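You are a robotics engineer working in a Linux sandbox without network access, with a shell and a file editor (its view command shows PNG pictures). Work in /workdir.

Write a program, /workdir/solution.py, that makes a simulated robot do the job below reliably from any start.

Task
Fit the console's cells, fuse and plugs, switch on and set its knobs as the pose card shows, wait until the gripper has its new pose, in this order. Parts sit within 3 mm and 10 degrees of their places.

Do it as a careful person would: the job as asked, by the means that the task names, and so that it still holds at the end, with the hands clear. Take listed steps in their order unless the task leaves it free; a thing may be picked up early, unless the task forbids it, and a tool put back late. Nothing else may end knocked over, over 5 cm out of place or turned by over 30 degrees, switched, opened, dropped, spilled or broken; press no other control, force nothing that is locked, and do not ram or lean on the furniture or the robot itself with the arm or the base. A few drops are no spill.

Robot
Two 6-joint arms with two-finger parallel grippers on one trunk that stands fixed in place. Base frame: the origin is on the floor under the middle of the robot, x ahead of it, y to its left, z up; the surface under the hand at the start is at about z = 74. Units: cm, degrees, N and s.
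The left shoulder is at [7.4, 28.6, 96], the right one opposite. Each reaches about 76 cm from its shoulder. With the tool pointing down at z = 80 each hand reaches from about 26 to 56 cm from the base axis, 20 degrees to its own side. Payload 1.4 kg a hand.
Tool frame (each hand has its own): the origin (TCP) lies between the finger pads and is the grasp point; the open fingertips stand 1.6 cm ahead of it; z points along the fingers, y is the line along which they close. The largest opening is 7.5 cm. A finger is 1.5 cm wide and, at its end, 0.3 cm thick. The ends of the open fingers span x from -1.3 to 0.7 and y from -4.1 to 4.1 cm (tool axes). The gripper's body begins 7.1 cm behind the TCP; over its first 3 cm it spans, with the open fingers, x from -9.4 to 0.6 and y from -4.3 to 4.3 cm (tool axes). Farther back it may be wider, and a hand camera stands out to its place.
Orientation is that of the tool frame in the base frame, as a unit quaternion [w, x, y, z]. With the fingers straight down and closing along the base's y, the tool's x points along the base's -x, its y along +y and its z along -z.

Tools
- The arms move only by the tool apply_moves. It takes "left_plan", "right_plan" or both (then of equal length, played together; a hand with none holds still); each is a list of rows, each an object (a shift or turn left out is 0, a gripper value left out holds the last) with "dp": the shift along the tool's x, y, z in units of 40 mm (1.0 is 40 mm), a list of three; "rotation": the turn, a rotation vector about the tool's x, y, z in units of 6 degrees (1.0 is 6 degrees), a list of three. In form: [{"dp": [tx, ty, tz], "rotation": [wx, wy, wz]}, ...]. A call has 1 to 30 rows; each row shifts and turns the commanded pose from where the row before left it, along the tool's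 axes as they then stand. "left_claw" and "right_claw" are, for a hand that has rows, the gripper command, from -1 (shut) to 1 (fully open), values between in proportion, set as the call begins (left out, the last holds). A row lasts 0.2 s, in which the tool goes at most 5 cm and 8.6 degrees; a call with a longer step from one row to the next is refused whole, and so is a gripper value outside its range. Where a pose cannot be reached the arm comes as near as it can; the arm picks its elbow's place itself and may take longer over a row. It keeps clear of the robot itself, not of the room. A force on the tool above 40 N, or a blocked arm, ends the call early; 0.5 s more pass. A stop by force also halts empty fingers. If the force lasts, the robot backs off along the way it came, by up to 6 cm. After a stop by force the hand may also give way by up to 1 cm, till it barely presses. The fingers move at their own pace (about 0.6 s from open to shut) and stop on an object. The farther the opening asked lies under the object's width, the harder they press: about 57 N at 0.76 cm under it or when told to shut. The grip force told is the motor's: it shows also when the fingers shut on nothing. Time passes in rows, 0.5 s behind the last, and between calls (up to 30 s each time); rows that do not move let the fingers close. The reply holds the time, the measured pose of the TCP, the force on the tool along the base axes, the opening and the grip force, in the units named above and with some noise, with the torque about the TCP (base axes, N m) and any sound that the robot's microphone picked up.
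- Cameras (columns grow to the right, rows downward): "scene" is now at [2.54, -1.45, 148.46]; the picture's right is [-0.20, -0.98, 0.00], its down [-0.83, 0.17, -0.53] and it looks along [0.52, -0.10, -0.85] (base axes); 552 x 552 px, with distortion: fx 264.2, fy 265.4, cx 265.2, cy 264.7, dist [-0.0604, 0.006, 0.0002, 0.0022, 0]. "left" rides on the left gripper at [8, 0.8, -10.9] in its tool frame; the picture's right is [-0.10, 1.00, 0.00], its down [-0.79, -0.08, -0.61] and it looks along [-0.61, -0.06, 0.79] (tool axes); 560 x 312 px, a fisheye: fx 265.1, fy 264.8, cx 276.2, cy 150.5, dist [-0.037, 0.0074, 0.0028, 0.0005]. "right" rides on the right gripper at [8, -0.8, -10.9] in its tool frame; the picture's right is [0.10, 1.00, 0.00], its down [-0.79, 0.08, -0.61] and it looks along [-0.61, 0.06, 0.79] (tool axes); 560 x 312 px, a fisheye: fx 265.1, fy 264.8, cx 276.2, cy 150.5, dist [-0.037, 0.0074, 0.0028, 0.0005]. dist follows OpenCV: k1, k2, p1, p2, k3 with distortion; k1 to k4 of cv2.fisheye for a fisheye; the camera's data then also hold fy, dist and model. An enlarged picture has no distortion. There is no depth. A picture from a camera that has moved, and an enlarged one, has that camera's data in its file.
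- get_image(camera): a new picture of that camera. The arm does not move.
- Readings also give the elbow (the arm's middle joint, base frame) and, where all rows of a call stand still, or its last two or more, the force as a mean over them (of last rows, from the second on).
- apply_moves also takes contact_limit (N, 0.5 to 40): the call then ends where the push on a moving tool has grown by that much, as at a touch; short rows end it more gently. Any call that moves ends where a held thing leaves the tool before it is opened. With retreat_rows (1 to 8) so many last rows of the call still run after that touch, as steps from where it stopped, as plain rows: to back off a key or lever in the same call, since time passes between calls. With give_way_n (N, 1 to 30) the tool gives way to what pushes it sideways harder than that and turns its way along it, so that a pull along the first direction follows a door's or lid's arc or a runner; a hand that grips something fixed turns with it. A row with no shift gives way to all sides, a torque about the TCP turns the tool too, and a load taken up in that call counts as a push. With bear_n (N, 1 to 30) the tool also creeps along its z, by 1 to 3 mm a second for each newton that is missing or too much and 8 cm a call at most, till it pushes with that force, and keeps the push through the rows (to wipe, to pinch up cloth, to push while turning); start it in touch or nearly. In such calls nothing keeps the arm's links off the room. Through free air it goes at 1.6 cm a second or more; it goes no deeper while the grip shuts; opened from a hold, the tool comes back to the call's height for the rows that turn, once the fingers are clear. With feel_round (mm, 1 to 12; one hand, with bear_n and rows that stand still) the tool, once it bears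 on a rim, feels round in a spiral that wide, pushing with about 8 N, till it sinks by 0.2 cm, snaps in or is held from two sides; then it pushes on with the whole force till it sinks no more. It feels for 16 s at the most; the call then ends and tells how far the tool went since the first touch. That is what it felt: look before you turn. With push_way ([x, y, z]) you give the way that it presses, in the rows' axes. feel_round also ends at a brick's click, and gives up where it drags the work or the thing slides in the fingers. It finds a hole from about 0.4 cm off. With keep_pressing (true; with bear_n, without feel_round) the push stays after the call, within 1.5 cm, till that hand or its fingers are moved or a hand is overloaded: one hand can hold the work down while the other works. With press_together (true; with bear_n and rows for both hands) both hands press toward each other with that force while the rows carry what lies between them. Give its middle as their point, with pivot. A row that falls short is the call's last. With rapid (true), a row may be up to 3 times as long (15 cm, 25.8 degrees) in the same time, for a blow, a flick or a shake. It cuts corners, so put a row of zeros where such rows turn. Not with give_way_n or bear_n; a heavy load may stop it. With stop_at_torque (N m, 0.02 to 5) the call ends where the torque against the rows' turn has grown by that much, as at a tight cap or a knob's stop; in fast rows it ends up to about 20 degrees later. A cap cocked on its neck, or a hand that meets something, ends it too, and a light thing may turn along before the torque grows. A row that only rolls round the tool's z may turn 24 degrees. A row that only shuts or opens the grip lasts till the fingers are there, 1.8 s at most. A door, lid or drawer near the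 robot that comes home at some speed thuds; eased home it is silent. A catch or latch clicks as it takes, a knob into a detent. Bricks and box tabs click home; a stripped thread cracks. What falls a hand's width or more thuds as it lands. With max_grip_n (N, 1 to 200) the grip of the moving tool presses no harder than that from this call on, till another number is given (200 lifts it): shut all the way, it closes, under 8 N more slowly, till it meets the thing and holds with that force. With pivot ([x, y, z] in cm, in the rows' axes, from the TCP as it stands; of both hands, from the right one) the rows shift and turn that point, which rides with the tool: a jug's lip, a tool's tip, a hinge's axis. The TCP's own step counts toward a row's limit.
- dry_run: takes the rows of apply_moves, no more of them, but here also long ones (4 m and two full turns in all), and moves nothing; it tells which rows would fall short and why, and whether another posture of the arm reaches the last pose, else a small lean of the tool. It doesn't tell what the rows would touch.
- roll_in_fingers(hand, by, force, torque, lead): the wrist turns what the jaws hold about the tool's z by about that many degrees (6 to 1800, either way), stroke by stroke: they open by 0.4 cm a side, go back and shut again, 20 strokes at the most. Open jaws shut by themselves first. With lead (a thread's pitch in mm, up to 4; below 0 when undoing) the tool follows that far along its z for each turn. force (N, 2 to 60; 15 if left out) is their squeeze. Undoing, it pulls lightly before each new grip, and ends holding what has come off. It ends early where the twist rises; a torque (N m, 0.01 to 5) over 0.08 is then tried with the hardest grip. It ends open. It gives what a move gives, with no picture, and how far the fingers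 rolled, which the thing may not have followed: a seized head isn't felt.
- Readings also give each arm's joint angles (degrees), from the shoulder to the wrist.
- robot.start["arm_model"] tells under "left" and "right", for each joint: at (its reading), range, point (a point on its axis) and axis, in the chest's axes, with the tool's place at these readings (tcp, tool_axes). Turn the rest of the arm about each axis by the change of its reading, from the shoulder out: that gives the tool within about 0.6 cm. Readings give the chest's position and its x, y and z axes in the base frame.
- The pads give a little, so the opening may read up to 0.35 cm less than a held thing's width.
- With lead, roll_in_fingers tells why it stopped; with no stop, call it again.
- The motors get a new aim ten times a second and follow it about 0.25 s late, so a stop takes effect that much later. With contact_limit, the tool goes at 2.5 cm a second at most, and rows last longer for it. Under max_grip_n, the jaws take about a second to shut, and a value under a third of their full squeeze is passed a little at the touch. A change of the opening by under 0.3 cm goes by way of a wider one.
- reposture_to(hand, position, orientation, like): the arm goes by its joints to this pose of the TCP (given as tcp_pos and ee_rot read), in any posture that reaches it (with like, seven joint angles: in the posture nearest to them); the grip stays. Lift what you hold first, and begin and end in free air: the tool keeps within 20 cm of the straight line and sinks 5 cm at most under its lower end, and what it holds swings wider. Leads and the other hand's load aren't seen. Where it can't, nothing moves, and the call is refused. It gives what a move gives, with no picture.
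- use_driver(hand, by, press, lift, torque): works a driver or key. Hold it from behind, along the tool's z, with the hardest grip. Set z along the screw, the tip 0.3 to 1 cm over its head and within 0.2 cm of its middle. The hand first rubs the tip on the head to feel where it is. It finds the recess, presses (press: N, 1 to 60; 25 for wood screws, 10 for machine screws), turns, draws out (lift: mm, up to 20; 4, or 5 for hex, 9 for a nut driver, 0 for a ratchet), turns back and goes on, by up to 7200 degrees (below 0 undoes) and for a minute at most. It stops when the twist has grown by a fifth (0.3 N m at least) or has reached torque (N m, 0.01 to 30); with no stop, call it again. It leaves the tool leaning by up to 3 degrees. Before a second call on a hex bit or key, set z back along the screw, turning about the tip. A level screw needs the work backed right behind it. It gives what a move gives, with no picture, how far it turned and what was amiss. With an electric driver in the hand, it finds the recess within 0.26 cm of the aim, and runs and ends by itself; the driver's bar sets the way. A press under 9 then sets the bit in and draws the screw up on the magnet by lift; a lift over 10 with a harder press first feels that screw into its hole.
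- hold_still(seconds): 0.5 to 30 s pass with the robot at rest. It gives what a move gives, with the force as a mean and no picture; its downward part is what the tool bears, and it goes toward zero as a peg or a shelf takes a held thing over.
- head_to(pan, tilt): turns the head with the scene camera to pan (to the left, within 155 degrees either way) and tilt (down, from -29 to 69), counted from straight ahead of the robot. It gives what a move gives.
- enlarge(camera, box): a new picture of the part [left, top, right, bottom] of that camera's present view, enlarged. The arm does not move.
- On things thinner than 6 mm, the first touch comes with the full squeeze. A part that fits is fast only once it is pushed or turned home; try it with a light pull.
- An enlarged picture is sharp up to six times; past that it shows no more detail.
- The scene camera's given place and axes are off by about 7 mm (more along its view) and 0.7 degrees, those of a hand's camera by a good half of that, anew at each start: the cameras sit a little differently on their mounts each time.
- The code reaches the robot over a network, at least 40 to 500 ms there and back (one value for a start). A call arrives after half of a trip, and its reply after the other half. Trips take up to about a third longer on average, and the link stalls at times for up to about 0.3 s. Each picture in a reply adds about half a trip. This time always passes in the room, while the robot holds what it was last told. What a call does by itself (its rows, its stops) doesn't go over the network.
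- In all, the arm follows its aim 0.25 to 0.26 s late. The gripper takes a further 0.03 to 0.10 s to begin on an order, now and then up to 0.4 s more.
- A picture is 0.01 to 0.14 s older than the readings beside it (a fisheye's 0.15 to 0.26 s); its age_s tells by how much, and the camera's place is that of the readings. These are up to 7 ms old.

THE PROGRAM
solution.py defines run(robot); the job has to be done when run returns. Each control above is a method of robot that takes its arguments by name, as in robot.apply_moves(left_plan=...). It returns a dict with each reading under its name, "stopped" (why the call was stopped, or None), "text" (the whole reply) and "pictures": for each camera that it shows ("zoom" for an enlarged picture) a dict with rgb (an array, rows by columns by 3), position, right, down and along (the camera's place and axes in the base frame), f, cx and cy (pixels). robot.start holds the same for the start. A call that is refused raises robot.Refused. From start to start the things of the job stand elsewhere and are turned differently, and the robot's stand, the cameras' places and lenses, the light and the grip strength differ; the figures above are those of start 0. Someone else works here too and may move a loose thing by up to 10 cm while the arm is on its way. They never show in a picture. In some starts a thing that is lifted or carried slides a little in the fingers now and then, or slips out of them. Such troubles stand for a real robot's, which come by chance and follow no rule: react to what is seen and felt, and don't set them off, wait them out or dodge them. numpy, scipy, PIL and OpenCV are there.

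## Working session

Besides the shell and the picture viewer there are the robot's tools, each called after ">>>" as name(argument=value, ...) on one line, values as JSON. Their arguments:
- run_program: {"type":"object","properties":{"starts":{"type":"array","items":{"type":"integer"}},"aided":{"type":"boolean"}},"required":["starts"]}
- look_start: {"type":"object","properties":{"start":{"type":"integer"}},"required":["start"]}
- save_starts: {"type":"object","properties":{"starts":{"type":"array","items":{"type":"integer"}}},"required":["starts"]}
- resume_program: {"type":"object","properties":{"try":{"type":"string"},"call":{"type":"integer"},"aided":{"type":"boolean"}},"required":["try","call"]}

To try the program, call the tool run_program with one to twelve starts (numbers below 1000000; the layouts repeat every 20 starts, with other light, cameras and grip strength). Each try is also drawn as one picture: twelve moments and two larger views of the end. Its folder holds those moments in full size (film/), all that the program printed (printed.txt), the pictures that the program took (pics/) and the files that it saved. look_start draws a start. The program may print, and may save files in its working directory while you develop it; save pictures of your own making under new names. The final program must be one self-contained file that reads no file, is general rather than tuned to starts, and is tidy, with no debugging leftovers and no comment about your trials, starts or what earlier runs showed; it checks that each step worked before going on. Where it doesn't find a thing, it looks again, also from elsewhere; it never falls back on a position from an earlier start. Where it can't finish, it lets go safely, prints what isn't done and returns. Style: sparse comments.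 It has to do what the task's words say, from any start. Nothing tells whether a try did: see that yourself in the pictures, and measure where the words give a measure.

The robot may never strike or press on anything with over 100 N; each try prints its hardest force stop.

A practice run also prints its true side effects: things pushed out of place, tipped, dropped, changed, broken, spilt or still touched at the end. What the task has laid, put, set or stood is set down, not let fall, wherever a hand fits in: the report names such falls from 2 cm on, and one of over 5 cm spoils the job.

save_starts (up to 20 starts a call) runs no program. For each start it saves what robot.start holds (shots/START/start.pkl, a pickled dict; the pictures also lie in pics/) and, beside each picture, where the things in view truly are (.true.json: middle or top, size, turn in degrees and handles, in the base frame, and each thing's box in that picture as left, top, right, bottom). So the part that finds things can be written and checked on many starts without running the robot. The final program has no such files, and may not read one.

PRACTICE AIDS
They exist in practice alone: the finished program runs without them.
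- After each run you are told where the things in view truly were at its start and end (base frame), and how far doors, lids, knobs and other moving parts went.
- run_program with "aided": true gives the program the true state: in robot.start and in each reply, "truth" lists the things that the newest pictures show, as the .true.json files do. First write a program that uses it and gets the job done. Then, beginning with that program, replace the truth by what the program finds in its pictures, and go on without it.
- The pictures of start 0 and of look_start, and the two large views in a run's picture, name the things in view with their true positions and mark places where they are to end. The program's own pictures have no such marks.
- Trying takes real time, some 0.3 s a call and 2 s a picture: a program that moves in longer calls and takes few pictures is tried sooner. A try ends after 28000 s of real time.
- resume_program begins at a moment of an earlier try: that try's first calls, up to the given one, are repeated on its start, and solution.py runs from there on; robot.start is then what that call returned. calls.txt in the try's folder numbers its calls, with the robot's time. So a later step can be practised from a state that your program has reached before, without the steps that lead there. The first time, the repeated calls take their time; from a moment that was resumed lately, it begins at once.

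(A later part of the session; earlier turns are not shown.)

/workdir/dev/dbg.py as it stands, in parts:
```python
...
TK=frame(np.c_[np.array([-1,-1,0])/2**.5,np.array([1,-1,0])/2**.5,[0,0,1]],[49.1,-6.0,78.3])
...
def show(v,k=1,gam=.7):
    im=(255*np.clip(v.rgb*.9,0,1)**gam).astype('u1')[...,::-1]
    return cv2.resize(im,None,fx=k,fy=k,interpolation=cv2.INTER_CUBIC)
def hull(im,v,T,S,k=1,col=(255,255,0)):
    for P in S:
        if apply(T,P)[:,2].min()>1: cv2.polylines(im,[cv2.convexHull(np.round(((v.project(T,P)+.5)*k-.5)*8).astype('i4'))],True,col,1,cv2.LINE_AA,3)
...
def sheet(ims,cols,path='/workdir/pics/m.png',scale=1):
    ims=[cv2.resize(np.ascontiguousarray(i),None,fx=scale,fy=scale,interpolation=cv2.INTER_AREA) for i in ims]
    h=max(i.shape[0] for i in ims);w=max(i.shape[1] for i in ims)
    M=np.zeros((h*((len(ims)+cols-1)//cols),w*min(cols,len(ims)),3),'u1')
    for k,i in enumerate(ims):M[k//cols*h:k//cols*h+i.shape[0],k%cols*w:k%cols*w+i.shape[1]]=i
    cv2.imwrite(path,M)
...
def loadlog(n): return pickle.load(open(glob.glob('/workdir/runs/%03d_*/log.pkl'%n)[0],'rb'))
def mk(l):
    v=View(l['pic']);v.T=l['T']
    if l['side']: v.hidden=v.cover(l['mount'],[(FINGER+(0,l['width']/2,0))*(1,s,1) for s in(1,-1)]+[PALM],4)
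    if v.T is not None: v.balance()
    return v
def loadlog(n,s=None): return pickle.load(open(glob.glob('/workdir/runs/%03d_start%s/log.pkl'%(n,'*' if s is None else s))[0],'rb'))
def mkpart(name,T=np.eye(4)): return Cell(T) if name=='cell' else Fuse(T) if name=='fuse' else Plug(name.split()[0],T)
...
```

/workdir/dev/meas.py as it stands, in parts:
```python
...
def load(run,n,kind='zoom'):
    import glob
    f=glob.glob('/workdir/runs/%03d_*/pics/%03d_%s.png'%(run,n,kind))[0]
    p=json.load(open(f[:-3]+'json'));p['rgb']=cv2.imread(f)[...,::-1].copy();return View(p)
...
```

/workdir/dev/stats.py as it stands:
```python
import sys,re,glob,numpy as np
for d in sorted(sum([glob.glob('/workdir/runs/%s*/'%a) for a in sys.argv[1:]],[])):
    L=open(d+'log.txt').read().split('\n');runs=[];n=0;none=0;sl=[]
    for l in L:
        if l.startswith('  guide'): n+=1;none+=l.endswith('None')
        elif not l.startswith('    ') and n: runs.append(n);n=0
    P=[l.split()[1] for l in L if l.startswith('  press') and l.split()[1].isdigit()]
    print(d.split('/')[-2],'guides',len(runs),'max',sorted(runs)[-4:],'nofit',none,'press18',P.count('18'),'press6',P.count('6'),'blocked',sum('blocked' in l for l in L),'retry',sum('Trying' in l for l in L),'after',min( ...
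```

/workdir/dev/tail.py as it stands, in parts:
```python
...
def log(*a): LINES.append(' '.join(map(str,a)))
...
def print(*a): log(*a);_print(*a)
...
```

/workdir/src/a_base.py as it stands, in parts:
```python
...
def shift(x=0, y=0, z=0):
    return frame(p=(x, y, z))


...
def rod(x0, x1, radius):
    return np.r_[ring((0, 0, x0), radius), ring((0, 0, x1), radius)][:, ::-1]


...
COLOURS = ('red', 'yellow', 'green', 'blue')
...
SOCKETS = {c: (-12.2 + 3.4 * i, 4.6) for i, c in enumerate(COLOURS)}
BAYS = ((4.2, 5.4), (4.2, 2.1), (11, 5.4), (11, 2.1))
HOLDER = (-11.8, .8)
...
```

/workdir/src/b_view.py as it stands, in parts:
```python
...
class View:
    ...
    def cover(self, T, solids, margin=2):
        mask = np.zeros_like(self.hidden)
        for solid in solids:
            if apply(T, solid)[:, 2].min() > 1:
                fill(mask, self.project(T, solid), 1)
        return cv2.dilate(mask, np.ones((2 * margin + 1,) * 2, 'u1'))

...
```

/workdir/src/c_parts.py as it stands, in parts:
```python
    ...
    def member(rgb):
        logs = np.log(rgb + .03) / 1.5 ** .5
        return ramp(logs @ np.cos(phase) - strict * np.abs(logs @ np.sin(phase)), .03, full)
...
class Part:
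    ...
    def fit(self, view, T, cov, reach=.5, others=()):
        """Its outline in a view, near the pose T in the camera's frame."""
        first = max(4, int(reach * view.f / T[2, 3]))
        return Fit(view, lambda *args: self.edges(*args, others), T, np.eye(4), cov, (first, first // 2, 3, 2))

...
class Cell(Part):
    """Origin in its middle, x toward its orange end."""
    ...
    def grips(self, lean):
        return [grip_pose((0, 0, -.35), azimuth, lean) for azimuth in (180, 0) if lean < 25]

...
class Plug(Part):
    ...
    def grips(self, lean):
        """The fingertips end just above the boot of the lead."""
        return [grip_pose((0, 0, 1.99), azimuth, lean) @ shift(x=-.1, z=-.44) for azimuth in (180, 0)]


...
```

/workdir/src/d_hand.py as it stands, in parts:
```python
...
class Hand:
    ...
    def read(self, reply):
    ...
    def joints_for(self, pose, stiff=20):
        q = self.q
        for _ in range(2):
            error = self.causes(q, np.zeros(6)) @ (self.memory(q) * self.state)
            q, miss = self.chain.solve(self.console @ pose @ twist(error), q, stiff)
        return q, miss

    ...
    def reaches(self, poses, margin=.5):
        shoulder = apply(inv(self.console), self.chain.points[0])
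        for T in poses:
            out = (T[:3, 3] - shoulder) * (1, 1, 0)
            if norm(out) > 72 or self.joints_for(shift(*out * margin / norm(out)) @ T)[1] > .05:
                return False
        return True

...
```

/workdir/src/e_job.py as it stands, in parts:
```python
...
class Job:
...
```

```bash
cd /workdir && python3 dev/stats.py 018 && grep -n "== take\|== knob\|== switch" runs/018_start14/log.txt && sed -n 1,40p runs/018_start14/log.txt | cut -c1-170 && python3 - <<'E'
exec(open('/workdir/dev/dbg.py').read())
L=loadlog(18,14)
ims=[]
for i,l in enumerate(L[:3]):
    print(i,l['tag'],l['n'],l['pic']['rgb'].shape)
ims=[L[0]['pic']['rgb'][...,::-1],L[1]['pic']['rgb'][...,::-1]]
sheet(ims,2)
E
```

```text
018_start14 guides 29 max [7, 8, 8, 10] nofit 4 press18 1 press6 10 blocked 1 retry 0 after 0.45652173913043476
018_start15 guides 28 max [5, 6, 6, 8] nofit 3 press18 1 press6 9 blocked 0 retry 0 after 0.391304347826087
018_start16 guides 31 max [8, 8, 10, 16] nofit 5 press18 1 press6 9 blocked 2 retry 1 after 0.3695652173913043
018_start17 guides 28 max [5, 6, 7, 13] nofit 4 press18 3 press6 9 blocked 1 retry 0 after 0.4460431654676259
018_start18 guides 29 max [7, 8, 8, 8] nofit 4 press18 0 press6 10 blocked 0 retry 0 after 0.41304347826086957
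018_start19 guides 27 max [6, 8, 9, 11] nofit 0 press18 1 press6 9 blocked 0 retry 0 after 0.41304347826086957
15:== take cell right lean 0
69:== take cell right lean 0
121:== take cell right lean 0
154:== take cell right lean 0
181:== take cell right lean 0
221:== take fuse left lean 33
283:== take red plug right lean 36
336:== take yellow plug right lean 30
370:== take green plug right lean 24
423:== take blue plug right lean 15
458:== switch
471:== knob red left 53.76069381609659 lean 24
485:== knob red left 55.26924226737714 lean 24
499:== knob yellow right 67.62288847542985 lean 18
514:== knob yellow right 66.91707018898171 lean 18
531:== knob green right 40.41492420028847 lean 3
546:== knob green right 40.30929661693876 lean 3
560:== knob blue right 134.55633345239508 lean 0
   >> call 4 get_image  ['taken']
card {'red': np.float64(6.005228920403367), 'yellow': np.float64(4.996561703909607), 'green': np.float64(8.014062898353835), 'blue': np.float64(7.0123599054469485)}
   >> call 7 get_image  ['taken']
cell [21.53 -5.92 -2.3 ] -0.1 0.88
cell [21.47  3.08 -2.3 ] -179.8 0.85
cell [21.53 -1.43 -2.3 ] 0.0 0.85
cell [21.53  7.58 -2.3 ] -0.0 0.91
red plug [ 5.19 10.83 -3.3 ] -0.7 1.0
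yellow plug [13.59 10.82 -3.3 ] 1.4 0.89
green plug [ 0.99 10.83 -3.31] -0.3 1.0
blue plug [ 9.4  10.82 -3.3 ] 0.1 1.0
fuse [-19.53  -3.97  -3.35] 0.0 1.0
calibrate [-0.35 -0.12  0.35] [-0.01 -0.02  0.17] 1.0
calibrate [-0.28  0.13 -0.52] [-0.26 -0.02 -0.11] 0.9241379310344827
== take cell right lean 0
    recheck cell 130 138 112 138 [-0.   -0.02  0.    0.02  0.01  0.7 ]
  guide [-0.14 -0.05 -2.5 ] [-0.08  0.   -0.09] (366, 0.96)
    nudge [ 0.18  2.47  0.72 -3.17  0.    0.  ] err [ 0.19  0.22  0.05  0.17  0.06 -0.15] F [0.28 0.43 0.9 ]
    recheck cell 124 136 106 135 [ 0.    0.02  0.    0.02 -0.14 -0.62]
  guide [-0.23 -0.03 -0.93] [ 0.08  0.53 -0.28] (291, 0.9)
    nudge [ 0.19  0.    1.35 -2.76  0.    0.  ] err [ 0.01  0.16 -0.23  0.44 -0.    0.07] F [0.07 0.35 0.9 ]
    recheck cell 117 137 105 136 [ 0.02  0.02  0.03  0.01 -0.27 -0.61]
  guide [-0.14  0.02 -0.43] [-0.24 -0.36 -0.39] (260, 0.87)
    nudge [ 0.    1.29 -0.62 -0.26  0.    0.  ] err [ 0.1   0.09 -0.09 -0.19 -0.02 -0.01] F [ 0.56  0.28 -0.9 ]
    recheck cell 124 136 108 136 [ 0.02  0.02  0.03  0.01 -0.34 -0.7 ]
  guide [0.12 0.01 0.02] [-0.23 -0.13 -0.49] (243, 0.89)
held off [ 0.25 -0.03 -0.06 -0.27  0.19  0.65] width 1.28
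    recheck cell 123 136 124 137 [-0.06 -0.02 -0.02 -0.52  0.34  0.81]
    recheck cell 126 136 118 135 [-0.07  0.01  0.01 -0.06  1.21 -0.35]
  guide [ 0.21  0.11 -1.83] [-0.12 -0.49  0.02] (401, 0.97)
    nudge [-0.22 -0.    2.6  -2.04  0.    0.  ] err [ 0.16 -0.28  0.4  -0.22  0.01  0.04] F [-1.13 -0.29 -0.2 ]
    recheck cell 113 136 109 135 [ 0.08  0.05  0.15  0.26 -1.23 -0.79]
  guide [-0.04  0.2  -0.57] [0.23 0.26 0.1 ] (395, 0.95)
    nudge [-0.21  0.    1.25 -1.48  0.    0.  ] err [ 0.08 -0.08  0.22  0.21  0.12  0.13] F [ 2.69 -1.97  0.6 ]
    recheck cell 114 136 102 134 [ 0.11  0.04  0.18 -0.29 -1.71 -0.38]
  guide [-0.14  0.06 -0.01] [0.3  0.39 0.3 ] (387, 0.93)
    nudge [ 0.    0.    0.   -0.35  0.    0.  ] err [-0.06 -0.11  0.64 -0.63 -0.01 -0.05] F [ 1.98 -0.98  0.4 ]
    recheck cell 112 136 98 136 [ 0.06 -0.03  0.13 -0.25 -0.83  1.52]
  guide [ 0.04 -0.03  0.23] [ 0.17 -0.04  0.3 ] (399, 0.95)
    nudge [ 0.   -0.   -0.5   0.62  0.    0.  ] err [ 0.08  0.45 -1.68  1.35  0.   -0.08] F [ 3.4  -2.11  0.3 ]
0  5 (552, 552, 3)
1  9 (552, 552, 3)
2  11 (560, 560, 3)
```

View /workdir/pics/m.png

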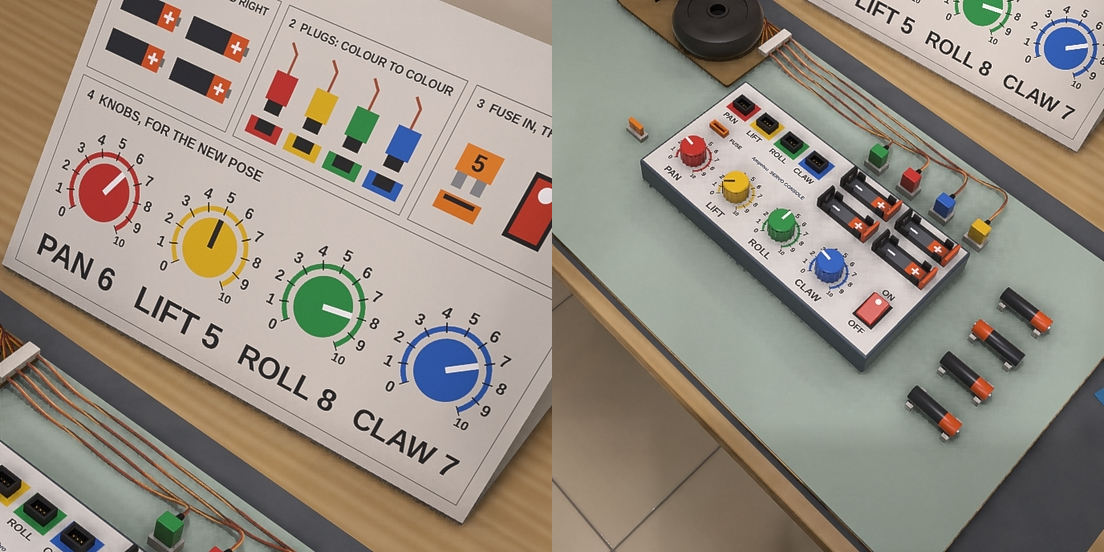

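```bash
cd /workdir && grep -n "Trying" runs/018_start16/log.txt; n=$(grep -n "Trying" runs/018_start16/log.txt | cut -d: -f1); sed -n "$((n-62)),$((n+2))p" runs/018_start16/log.txt | grep -v recheck | cut -c1-150; echo; grep -h "odd" runs/018_*/log.txt | wc -l;  grep -c "odd" runs/018_*/log.txt
```

```text
93:Trying again: the right hand does not come to its place
  guide [ 0.2  -0.76 -1.5 ] [-0.52 -0.85  0.37] (412, 0.94)
    nudge [ 0.59 -1.98  5.73 -2.99  0.    0.  ] err [-0.12  1.6  -3.55  1.67 -0.02  0.01] F [-2.76  1.62 -0.9 ]
    odd [ 0.12 -1.6   3.55 -1.67  0.    0.  ]
  guide [-0.44 -0.03 -0.27] [ 0.18  0.95 -0.04] (368, 0.9)
    nudge [ 0.23  0.    0.   -0.89  0.    0.  ] err [-0.01 -0.89  2.54 -1.66  0.14 -0.05] F [-0.64  0.07 -0.4 ]
    odd [ 0.01  0.   -1.51  1.66  0.    0.  ]
  guide [-0.31  0.04  0.4 ] [-0.03  0.47 -0.23] (378, 0.91)
    nudge [ 0.09  1.34 -3.81  2.04  0.    0.  ] err [ 0.11  0.35  0.09  0.78 -0.03 -0.04] F [-1.2   0.92  0.2 ]
  guide [ 0.14  0.08 -0.3 ] [-0.15  0.13 -0.49] (385, 0.92)
    nudge [-0.15 -1.89  4.47 -2.64  0.    0.  ] err [-0.22  0.77 -0.6   0.68 -0.13 -0.  ] F [-2.97  0.7   0.3 ]
  guide [-0.31  0.27  0.51] [ 0.38  1.12 -0.51] (384, 0.92)
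    nudge [-0.17  0.   -1.75  0.74  0.    0.  ] err [-0.08  0.69 -1.22  1.09  0.02 -0.01] F [-1.41  0.28  0.3 ]
    odd [ 0.08  0.    1.22 -1.09  0.    0.  ]
  guide [-0.22 -0.01 -0.2 ] [ 0.05  0.43 -0.2 ] (375, 0.91)
    nudge [ 0.1   0.    0.37 -0.79  0.    0.  ] err [ 0.2  -2.4   5.21 -2.62 -0.11 -0.06] F [1.41 0.28 0.  ]
    odd [ 0.04  0.94 -5.21  2.62  0.    0.  ]
  guide [-0.36  0.06  0.17] [ 0.16  0.52 -0.28] (376, 0.9)
    nudge [ 0.09  0.   -0.84  0.    0.    0.  ] err [ 0.07  1.09 -3.57  1.6   0.05 -0.12] F [-0.64  0.35 -0.1 ]
    odd [-0.01  0.    3.57 -1.1   0.    0.  ]
  guide [ 0.43 -0.11 -0.7 ] [-0.57 -1.18 -0.49] (393, 0.93)
    nudge [-0.06  0.    1.34 -0.2   0.    0.  ] err [-0.15 -1.36  2.47 -0.88 -0.04  0.16] F [ 2.97 -0.56  0.6 ]
    odd [-0.09  0.04 -2.47  0.88  0.    0.  ]
  guide [-0.16  0.13 -0.33] [-0.02  0.09 -0.47] (387, 0.92)
    nudge [-0.07  1.12 -1.48  0.29  0.    0.  ] err [-0.11 -0.72  0.63 -0.3   0.01 -0.04] F [-0.64  0.49 -1.2 ]
  guide [ 0.06 -0.02 -0.39] [-0.31 -0.62 -0.41] (383, 0.91)
    nudge [ 0.    1.68 -2.32  1.33  0.    0.  ] err [ 0.07 -1.17  0.08  0.06  0.01 -0.08] F [ 2.26 -0.28 -0.4 ]
    odd [ 0.    1.17 -0.08 -0.06  0.    0.  ]
  guide [ 0.16 -0.06 -0.84] [-0.41 -0.82 -0.45] (392, 0.93)
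    nudge [ 0.    1.66 -1.98  1.24  0.    0.  ] err [ 0.06  1.58 -2.82  1.46 -0.03 -0.04] F [-1.7   0.71 -0.9 ]
    odd [ 0.   -1.58  2.82 -1.46  0.    0.  ]
  guide [ 0.37 -0.16 -0.48] [-0.16 -0.34 -0.48] (396, 0.94)
    nudge [ 0.   -2.59  5.73 -2.91  0.    0.  ] err [-0.01 -0.53  0.25 -1.08  0.03 -0.02] F [-2.76  0.07  1.1 ]
    odd [ 0.    0.53 -0.25  1.08  0.    0.  ]
  guide [-0.36  0.14  0.36] [ 0.12  0.54 -0.43] (379, 0.91)
    nudge [ 0.    1.63 -4.48  2.31  0.    0.  ] err [ 0.01 -0.5   1.54  0.07 -0.02  0.01] F [ 1.2  -1.06 -1.1 ]
    odd [ 0.    0.5  -1.54 -0.07  0.    0.  ]
  guide [ 0.04 -0.02 -0.52] [-0.05 -0.08 -0.47] (384, 0.92)
    nudge [ 0.    0.    1.24 -1.    0.    0.  ] err [ 0.03 -1.4   3.41 -1.56 -0.02  0.04] F [0.14 0.71 0.1 ]
    odd [ 0.    0.57 -3.41  1.56  0.    0.  ]
  guide [-0.3   0.11  0.24] [ 0.22  0.62 -0.46] (374, 0.9)
    nudge [ 0.   0.  -0.8  0.   0.   0. ] err [-0.04  1.06 -3.91  1.59 -0.06 -0.06] F [-2.48  1.2  -0.4 ]
    odd [ 0.    0.    3.91 -1.09  0.    0.  ]
  guide [ 0.33 -0.13 -0.59] [-0.47 -0.97 -0.44] (395, 0.93)
    nudge [ 0.    0.    1.27 -0.32  0.    0.  ] err [-0.05 -0.93  2.   -0.52  0.07  0.08] F [ 0.35 -0.21 -0.1 ]
    odd [ 0.    0.   -2.    0.52  0.    0.  ]
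Trying again: the right hand does not come to its place
  guide [ 0.18  0.01 -1.99] [ 0.05 -0.82 -0.21] (232, 0.91)

203
runs/018_start14/log.txt:40
runs/018_start15/log.txt:32
runs/018_start16/log.txt:39
runs/018_start17/log.txt:32
runs/018_start18/log.txt:33
runs/018_start19/log.txt:27
```

```bash
cd /workdir && python3 - <<'E'
import re,glob,numpy as np
for f in sorted(glob.glob('runs/018_*/log.txt')):
    L=open(f).read().split('\n');tag='';prev=''
    out=[]
    for i,l in enumerate(L):
        if l.startswith('=='): tag=l[3:]
        if l.startswith('    odd'):
            v=np.array(re.findall(r'-?\d+\.?\d*',l),float)
            if np.abs(v).max()>2.2: out.append('%s|%s|%s'%(tag[:22],L[i-1].split()[0],np.round(v,1)))
    print(f,len(out))
    if '16' not in f: print('\n'.join('   '+o for o in out))
E
```

```text
runs/018_start14/log.txt 2
   take cell right lean 0|press|[ 0.   0.  -2.8  2.3  0.   0. ]
   take cell right lean 0|recheck|[ 0.   1.7 -2.9  2.   0.   0. ]
runs/018_start15/log.txt 1
   knob red left 53.87187|==|[ 0.   2.2 -4.4  1.9  0.3  0. ]
runs/018_start16/log.txt 10
runs/018_start17/log.txt 7
   take cell right lean 0|nudge|[ 0.   0.   2.8 -2.3  0.   0. ]
   take cell right lean 0|nudge|[ 0.   0.  -2.4  1.3  0.   0. ]
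   take cell right lean 0|nudge|[ 0.   0.   3.4 -1.7  0.   0. ]
   take cell right lean 0|nudge|[ 0.   0.   2.5 -2.1  0.   0. ]
   take cell right lean 0|nudge|[ 0.   0.  -2.5  1.8  0.   0. ]
   take cell right lean 0|nudge|[ 0.   0.   2.6 -1.6  0.   0. ]
   knob red left 53.82714|==|[-0.1 -1.5  2.8 -1.1  0.3  0. ]
runs/018_start18/log.txt 0

runs/018_start19/log.txt 0
```

```bash
cd /workdir && cat dev/bench.py | head -60
```

```text
exec(open('/workdir/dev/dbg.py').read())
import os
def cases(runs,every=2):
    out=[]
    for r,s in runs:
        L=loadlog(r,s)
        for k,l in enumerate(L):
            if not l['side'] or k%every: continue
            if (r,s)==(17,10) and k>113 or (r,s)==(17,12) and k>150: continue
            v=None;parts=[mkpart(n,T) for n,T in l['loose']]
            for p in parts:
                T=l['T']@p.T
                if l['tag']=='take' and 8<T[2,3]<22 and abs(T[0,3])<1.5 and abs(T[1,3])<4:
                    v=v or mk(l);out.append(((r,s,k),'stand',p.name,v,T,p,parts))
            if l['part'] and l['tag'] in('lifted','over'):
                v=mk(l);fing=[(FINGER+(0,l['width']/2,0))*(1,s_,1)+(0,s_*.2,0) for s_ in(1,-1)]
                v.hidden=v.cover(l['mount'],fing,0)
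                out.append(((r,s,k),'hand',l['part'],v,l['mount']@l['held'],mkpart(l['part']),()))
    return out
RUNS=((16,9),(17,10),(17,11),(17,12),(17,13))
```

```bash
cd /workdir && cat > dev/fake.py <<'E'
exec(open('/workdir/dev/dbg.py').read())
class Fake:
    Refused=KeyError
    def __init__(s,n): s.start=pickle.load(open('/workdir/shots/%d/start.pkl'%n,'rb'))
def fakejob(n=0):
    j=Job(Fake(n))
    for h in j.hands: h.console=TK
    return j
E
python3 - <<'E'
exec(open('/workdir/dev/fake.py').read())
j=fakejob();h=j.hands[1]
for bay in BAYS:
    for lean in (0,3,6,9,12,15,18):
        g=Cell(np.eye(4)).grips(lean)
        for k,gr in enumerate(g):
            T=shift(*bay,.85)@gr
            q,m=h.joints_for(T)
            if m<.05 and h.joints_for(shift(21.5,-5.9,-2.3)@gr)[1]<.05: print(bay,lean,k,np.degrees(q).round(),[h.reaches([T],mm) for mm in (.5,1.3,2,3,4)], np.degrees(h.joints_for(shift(21.5,-5.9,-2.3)@gr)[0]).round())
E
```

```text
(4.2, 5.4) 0 0 [ 23.  66.  43.  71.  90. -22.] [True, True, False, False, False] [ 31.  27. 123.  30.  90. -14.]
(4.2, 5.4) 3 0 [ 23.  61.  52.  64.  89. -22.] [True, True, True, False, False] [ 30.  24. 127.  26.  89. -14.]
(4.2, 5.4) 6 0 [ 23.  57.  60.  58.  88. -22.] [True, True, True, True, True] [ 30.  22. 130.  22.  88. -15.]
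(4.2, 5.4) 9 0 [ 22.  54.  66.  52.  87. -23.] [True, True, True, True, True] [ 30.  20. 133.  18.  88. -15.]
(4.2, 5.4) 12 0 [ 22.  50.  72.  47.  85. -23.] [True, True, True, True, True] [ 29.  18. 137.  14.  87. -16.]
(4.2, 5.4) 15 0 [ 21.  48.  77.  41.  84. -23.] [True, True, True, True, True] [ 28.  16. 140.  10.  86. -16.]
(4.2, 5.4) 18 0 [ 21.  45.  82.  36.  83. -23.] [True, True, True, True, True] [ 28.  14. 143.   6.  85. -16.]
(4.2, 2.1) 0 0 [ 27.  62.  51.  67.  90. -18.] [True, True, True, False, False] [ 31.  27. 123.  30.  90. -14.]
(4.2, 2.1) 3 0 [ 27.  57.  59.  61.  89. -18.] [True, True, True, True, True] [ 30.  24. 127.  26.  89. -14.]
(4.2, 2.1) 6 0 [ 26.  54.  66.  55.  88. -19.] [True, True, True, True, True] [ 30.  22. 130.  22.  88. -15.]
(4.2, 2.1) 9 0 [ 26.  50.  72.  49.  87. -19.] [True, True, True, True, True] [ 30.  20. 133.  18.  88. -15.]
(4.2, 2.1) 12 0 [ 25.  47.  77.  44.  86. -19.] [True, True, True, True, True] [ 29.  18. 137.  14.  87. -16.]
(4.2, 2.1) 15 0 [ 25.  45.  83.  39.  85. -19.] [True, True, True, True, True] [ 28.  16. 140.  10.  86. -16.]
(4.2, 2.1) 18 0 [ 25.  42.  87.  33.  84. -20.] [True, True, True, True, True] [ 28.  14. 143.   6.  85. -16.]
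(11, 5.4) 0 0 [ 20.  48.  78.  55.  90. -25.] [True, True, True, True, True] [ 31.  27. 123.  30.  90. -14.]
(11, 5.4) 3 0 [ 20.  45.  82.  50.  89. -25.] [True, True, True, True, True] [ 30.  24. 127.  26.  89. -14.]
(11, 5.4) 6 0 [ 19.  42.  87.  46.  87. -26.] [True, True, True, True, True] [ 30.  22. 130.  22.  88. -15.]
(11, 5.4) 9 0 [ 19.  40.  91.  41.  86. -26.] [True, True, True, True, True] [ 30.  20. 133.  18.  88. -15.]
(11, 5.4) 12 0 [ 18.  37.  95.  37.  85. -27.] [True, True, True, True, True] [ 29.  18. 137.  14.  87. -16.]
(11, 5.4) 15 0 [ 17.  35.  99.  32.  83. -27.] [True, True, True, True, True] [ 28.  16. 140.  10.  86. -16.]
(11, 5.4) 18 0 [ 17.  33. 103.  28.  82. -27.] [True, True, True, True, True] [ 28.  14. 143.   6.  85. -16.]
(11, 2.1) 0 0 [ 24.  45.  83.  52.  90. -21.] [True, True, True, True, True] [ 31.  27. 123.  30.  90. -14.]
(11, 2.1) 3 0 [ 24.  42.  87.  48.  89. -21.] [True, True, True, True, True] [ 30.  24. 127.  26.  89. -14.]
(11, 2.1) 6 0 [ 23.  40.  92.  43.  88. -22.] [True, True, True, True, True] [ 30.  22. 130.  22.  88. -15.]
(11, 2.1) 9 0 [ 23.  37.  96.  39.  87. -22.] [True, True, True, True, True] [ 30.  20. 133.  18.  88. -15.]
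(11, 2.1) 12 0 [ 22.  35. 100.  34.  85. -22.] [True, True, True, True, True] [ 29.  18. 137.  14.  87. -16.]
(11, 2.1) 15 0 [ 22.  32. 104.  30.  84. -23.] [True, True, True, True, True] [ 28.  16. 140.  10.  86. -16.]
(11, 2.1) 18 0 [ 21.  30. 108.  25.  83. -23.] [True, True, True, True, True] [ 28.  14. 143.   6.  85. -16.]
```

```bash
cd /workdir && cat > dev/after.py <<'E'
exec(open('/workdir/dev/dbg.py').read())
seats=[('cell',shift(*b,.85)) for b in BAYS]+[('fuse',shift(*HOLDER,.1))]+[(c+' plug',shift(*SOCKETS[c],.1)) for c in COLOURS]
ims=[]
for s in range(14,20):
    L=loadlog(18,s);A=[l for l in L if l['tag']=='after' and l['side']]
    seen=set();B=[]
    for i,l in enumerate(L):
        if l['tag']=='after' and L[i-1]['tag']!='after': B.append(l)
    for (n,seat),l in zip(seats,B):
        v=mk(l);p=mkpart(n,seat)
        f=p.fit(v,v.T@seat,np.diag([.1,.1,.4,.03,.06,.03])**2,.8)
        print(s,'%-12s'%n,f.x*(1,1,1,57,57,57),f.hits,f.tried,round(f.share,2))
        if s==14:
            im=show(v);hull(im,v,v.T@seat,p.solids,1,(255,0,255));ims.append(im)
sheet(ims,5,scale=.55)
E
python3 dev/after.py
```

```text
14 cell         [ 0.17 -0.05  0.46 -0.19  4.32  2.33] 53 138 0.38
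14 cell         [ 0.18  0.01  0.48 -0.21  5.84  0.28] 41 138 0.3
14 cell         [ 0.2  -0.09  0.57  0.52  8.85  4.57] 50 138 0.36
14 cell         [ 0.18 -0.06  0.26 -0.41 -0.59  3.11] 57 138 0.41
14 fuse         [-0.08 -0.09 -0.03  0.6   1.51 -0.83] 53 100 0.53
14 red plug     [-0.02  0.02 -0.07  0.47 -1.68  0.01] 90 109 0.83
14 yellow plug  [-0.01  0.   -0.    0.82  0.78 -1.6 ] 84 111 0.76
14 green plug   [-0.03  0.01 -0.07  0.05 -0.2  -0.24] 80 110 0.73
14 blue plug    [ 0.17  0.    0.2  -0.38  0.44 -0.12] 76 110 0.69
15 cell         [ 0.14  0.09  0.47 -0.41  7.16 -2.56] 58 140 0.41
15 cell         [ 0.19 -0.13  0.51  0.12  6.6   4.3 ] 55 138 0.4
15 cell         [ 0.1  -0.08  0.24  0.05  2.72  2.59] 36 139 0.26
15 cell         [ 0.2  -0.12  0.59  0.09  7.23  4.22] 51 139 0.37
15 fuse         [-0.1  -0.23 -0.67  1.96  3.22  3.19] 49 97 0.51
15 red plug     [-0.06  0.   -0.09  0.48 -0.82  0.07] 88 108 0.81
15 yellow plug  [ 0.01 -0.01 -0.04  0.28 -2.42 -2.21] 61 110 0.55
15 green plug   [ 0.12  0.02  0.11 -0.71  1.92  0.13] 70 107 0.65
15 blue plug    [ 0.24  0.02  0.24 -0.27  0.23  0.49] 73 106 0.69
16 cell         [ 0.17  0.09  0.45  0.2   5.91 -2.63] 61 139 0.44
16 cell         [ 0.19 -0.05  0.53 -0.08  6.3   2.32] 61 138 0.44
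16 cell         [ 0.26 -0.06  0.69 -0.07  8.6   1.36] 43 140 0.31
16 cell         [ 0.08 -0.17  0.07 -0.12 -0.11  5.5 ] 52 138 0.38
16 fuse         [-0.07 -0.21 -0.71  0.93  0.81  1.08] 45 101 0.45
16 red plug     [-0.02 -0.01 -0.05 -0.13 -2.21 -0.43] 84 98 0.86
16 yellow plug  [ 0.01  0.01 -0.02  0.52 -0.78 -0.96] 76 109 0.7
16 green plug   [ 0.02  0.01 -0.03 -0.46  0.27 -0.19] 91 110 0.83
16 blue plug    [ 0.12  0.01  0.14  0.63  0.2  -0.15] 78 106 0.74
17 cell         [ 0.15 -0.14  0.45  0.41  6.22  5.45] 50 138 0.36
17 cell         [ 0.17  0.08  0.47 -0.58  6.7  -2.68] 64 138 0.46
17 cell         [ 0.21 -0.2   0.77  0.05 11.08  1.67] 58 140 0.41
17 cell         [ 0.12  0.05  0.31 -0.38  4.3  -1.75] 59 138 0.43
17 fuse         [-0.06  0.   -0.07 -0.03  1.29 -0.05] 51 101 0.5
17 red plug     [0.09 0.02 0.04 0.39 4.29 0.65] 88 117 0.75
17 yellow plug  [ 0.04  0.01  0.01  0.64  0.33 -1.47] 72 109 0.66
17 green plug   [ 0.01  0.02 -0.02  0.33  0.77  0.46] 80 112 0.71
17 blue plug    [ 0.12  0.    0.3  -1.28  2.96  0.96] 72 110 0.65
18 cell         [ 0.18  0.08  0.55 -0.51  6.45 -2.69] 60 139 0.43
18 cell         [ 0.25 -0.06  0.66 -0.35  6.28  1.52] 53 138 0.38
18 cell         [ 0.14  0.07  0.33 -0.52  2.44 -2.2 ] 53 138 0.38
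18 cell         [ 0.16 -0.05  0.41 -0.11  3.99  2.25] 53 139 0.38
18 fuse         [-0.07 -0.3  -0.61  1.7   0.39  0.46] 50 101 0.5
18 red plug     [-0.   -0.02 -0.03 -0.68 -0.69  0.77] 91 114 0.8
18 yellow plug  [ 0.01  0.01  0.    0.43  0.12 -0.87] 85 113 0.75
18 green plug   [-0.05 -0.   -0.06 -0.17 -0.04 -0.61] 82 111 0.74
18 blue plug    [ 0.11 -0.02  0.2  -0.71  2.07  0.6 ] 75 109 0.69
19 cell         [ 0.14 -0.06  0.55  0.01  6.99  2.1 ] 52 139 0.37
19 cell         [ 0.39 -0.12  0.83 -0.22  4.66  4.14] 63 138 0.46
19 cell         [ 0.1  -0.07  0.31  0.07  4.96  2.56] 38 138 0.28
19 cell         [ 0.24  0.04  0.58 -0.45  4.46 -1.45] 47 140 0.34
19 fuse         [ 0.14 -0.14 -0.45  0.78 -6.55  0.4 ] 30 97 0.31
19 red plug     [-0.03  0.04 -0.09  0.72 -0.75  0.13] 83 111 0.75
19 yellow plug  [ 0.12  0.02  0.14  0.36  2.69 -0.84] 72 108 0.67
19 green plug   [ 0.15  0.03  0.04  0.12 -2.    0.35] 71 104 0.68
19 blue plug    [ 0.22  0.04  0.22  0.38 -0.55  0.33] 68 102 0.67
```

View /workdir/pics/m.png

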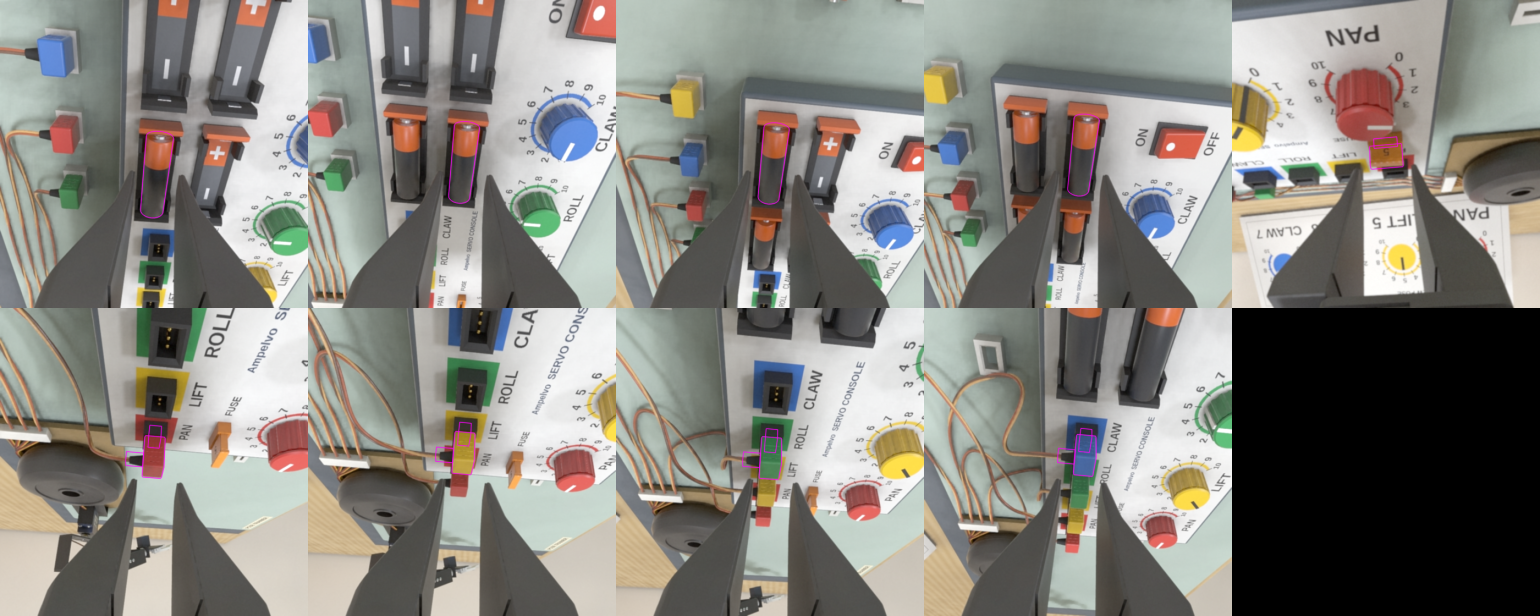

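```bash
cd /workdir && cat > dev/after.py <<'E'
exec(open('/workdir/dev/dbg.py').read())
seats=[('cell',shift(*b,.85)) for b in BAYS]+[('fuse',shift(*HOLDER,.1))]+[(c+' plug',shift(*SOCKETS[c],.1)) for c in COLOURS]
def fills(p,v,T):
    sh=rod(.85,2.36,.695) if p.name=='cell' else p.shape
    m=v.cover(v.T@T,[sh],0)>v.hidden
    return (p.member(v.rgb[m])>.5).mean() if m.sum()>50 else np.nan
for r,s in [(18,k) for k in range(14,20)]+[(17,11),(17,13),(16,9)]:
    L=loadlog(r,s);B=[]
    for i,l in enumerate(L):
        if l['tag']=='after' and L[i-1]['tag']!='after': B.append(mk(l))
    print(s,'pos',np.array([fills(mkpart(n),v,T) for (n,T),v in zip(seats,B)]),'neg',np.array([fills(mkpart(n),v,T) for (n,T),v in zip(seats[1:],B)]))
E
python3 dev/after.py; python3 - <<'E'
exec(open('/workdir/dev/dbg.py').read())
L=loadlog(18,14)
W=[l for l in L if not l['side']]
print([(l['tag'],l['n']) for l in W])
sheet([W[2]['pic']['rgb'][...,::-1],W[-1]['pic']['rgb'][...,::-1]],2)
E
```

```text
14 pos [0.95 0.95 0.96 0.95 0.97 0.96 1.   0.97 0.99] neg [0.63 1.   0.63  nan 0.   0.03 0.01 0.02]
15 pos [0.95 0.96 0.95 0.95 0.99 0.94 0.99 0.97 1.  ] neg [0.67  nan 0.67  nan 0.02 0.04 0.02 0.05]
16 pos [0.97 0.96 0.97 0.95 0.98 0.95 1.   0.96 0.99] neg [0.64  nan 0.65  nan 0.02 0.02 0.02 0.03]
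17 pos [0.95 0.96 0.96 0.95 0.98 0.96 1.   0.98 0.98] neg [0.66  nan 0.67  nan 0.04 0.03 0.01 0.02]
18 pos [0.95 0.94 0.94 0.95 0.99 0.96 1.   0.99 1.  ] neg [0.67  nan 0.67  nan 0.03 0.03 0.01 0.02]
19 pos [0.94 0.96 0.97 0.96 0.97 0.95 1.   0.98 1.  ] neg [0.67  nan 0.64  nan 0.02 0.06 0.02 0.05]
11 pos [0.94 0.95 0.95 0.96 0.98 0.97 0.99 0.98 1.  ] neg [0.66  nan 0.64  nan 0.02 0.02 0.01 0.03]
13 pos [0.97 0.97 0.97 0.96 0.99 0.94 1.   0.98 0.99] neg [0.66 0.92 0.66  nan 0.01 0.05 0.02 0.03]
9 pos [0.97 0.97 0.96 0.96 0.99 0.95 1.   0.97 1.  ] neg [0.64  nan 0.65  nan 0.04 0.02 0.02 0.04]
[('', 5), ('', 9), ('switch', 473), ('knob blue', 607), ('knob blue', 609), ('knob blue', 611), ('knob blue', 613), ('knob blue', 615)]
```

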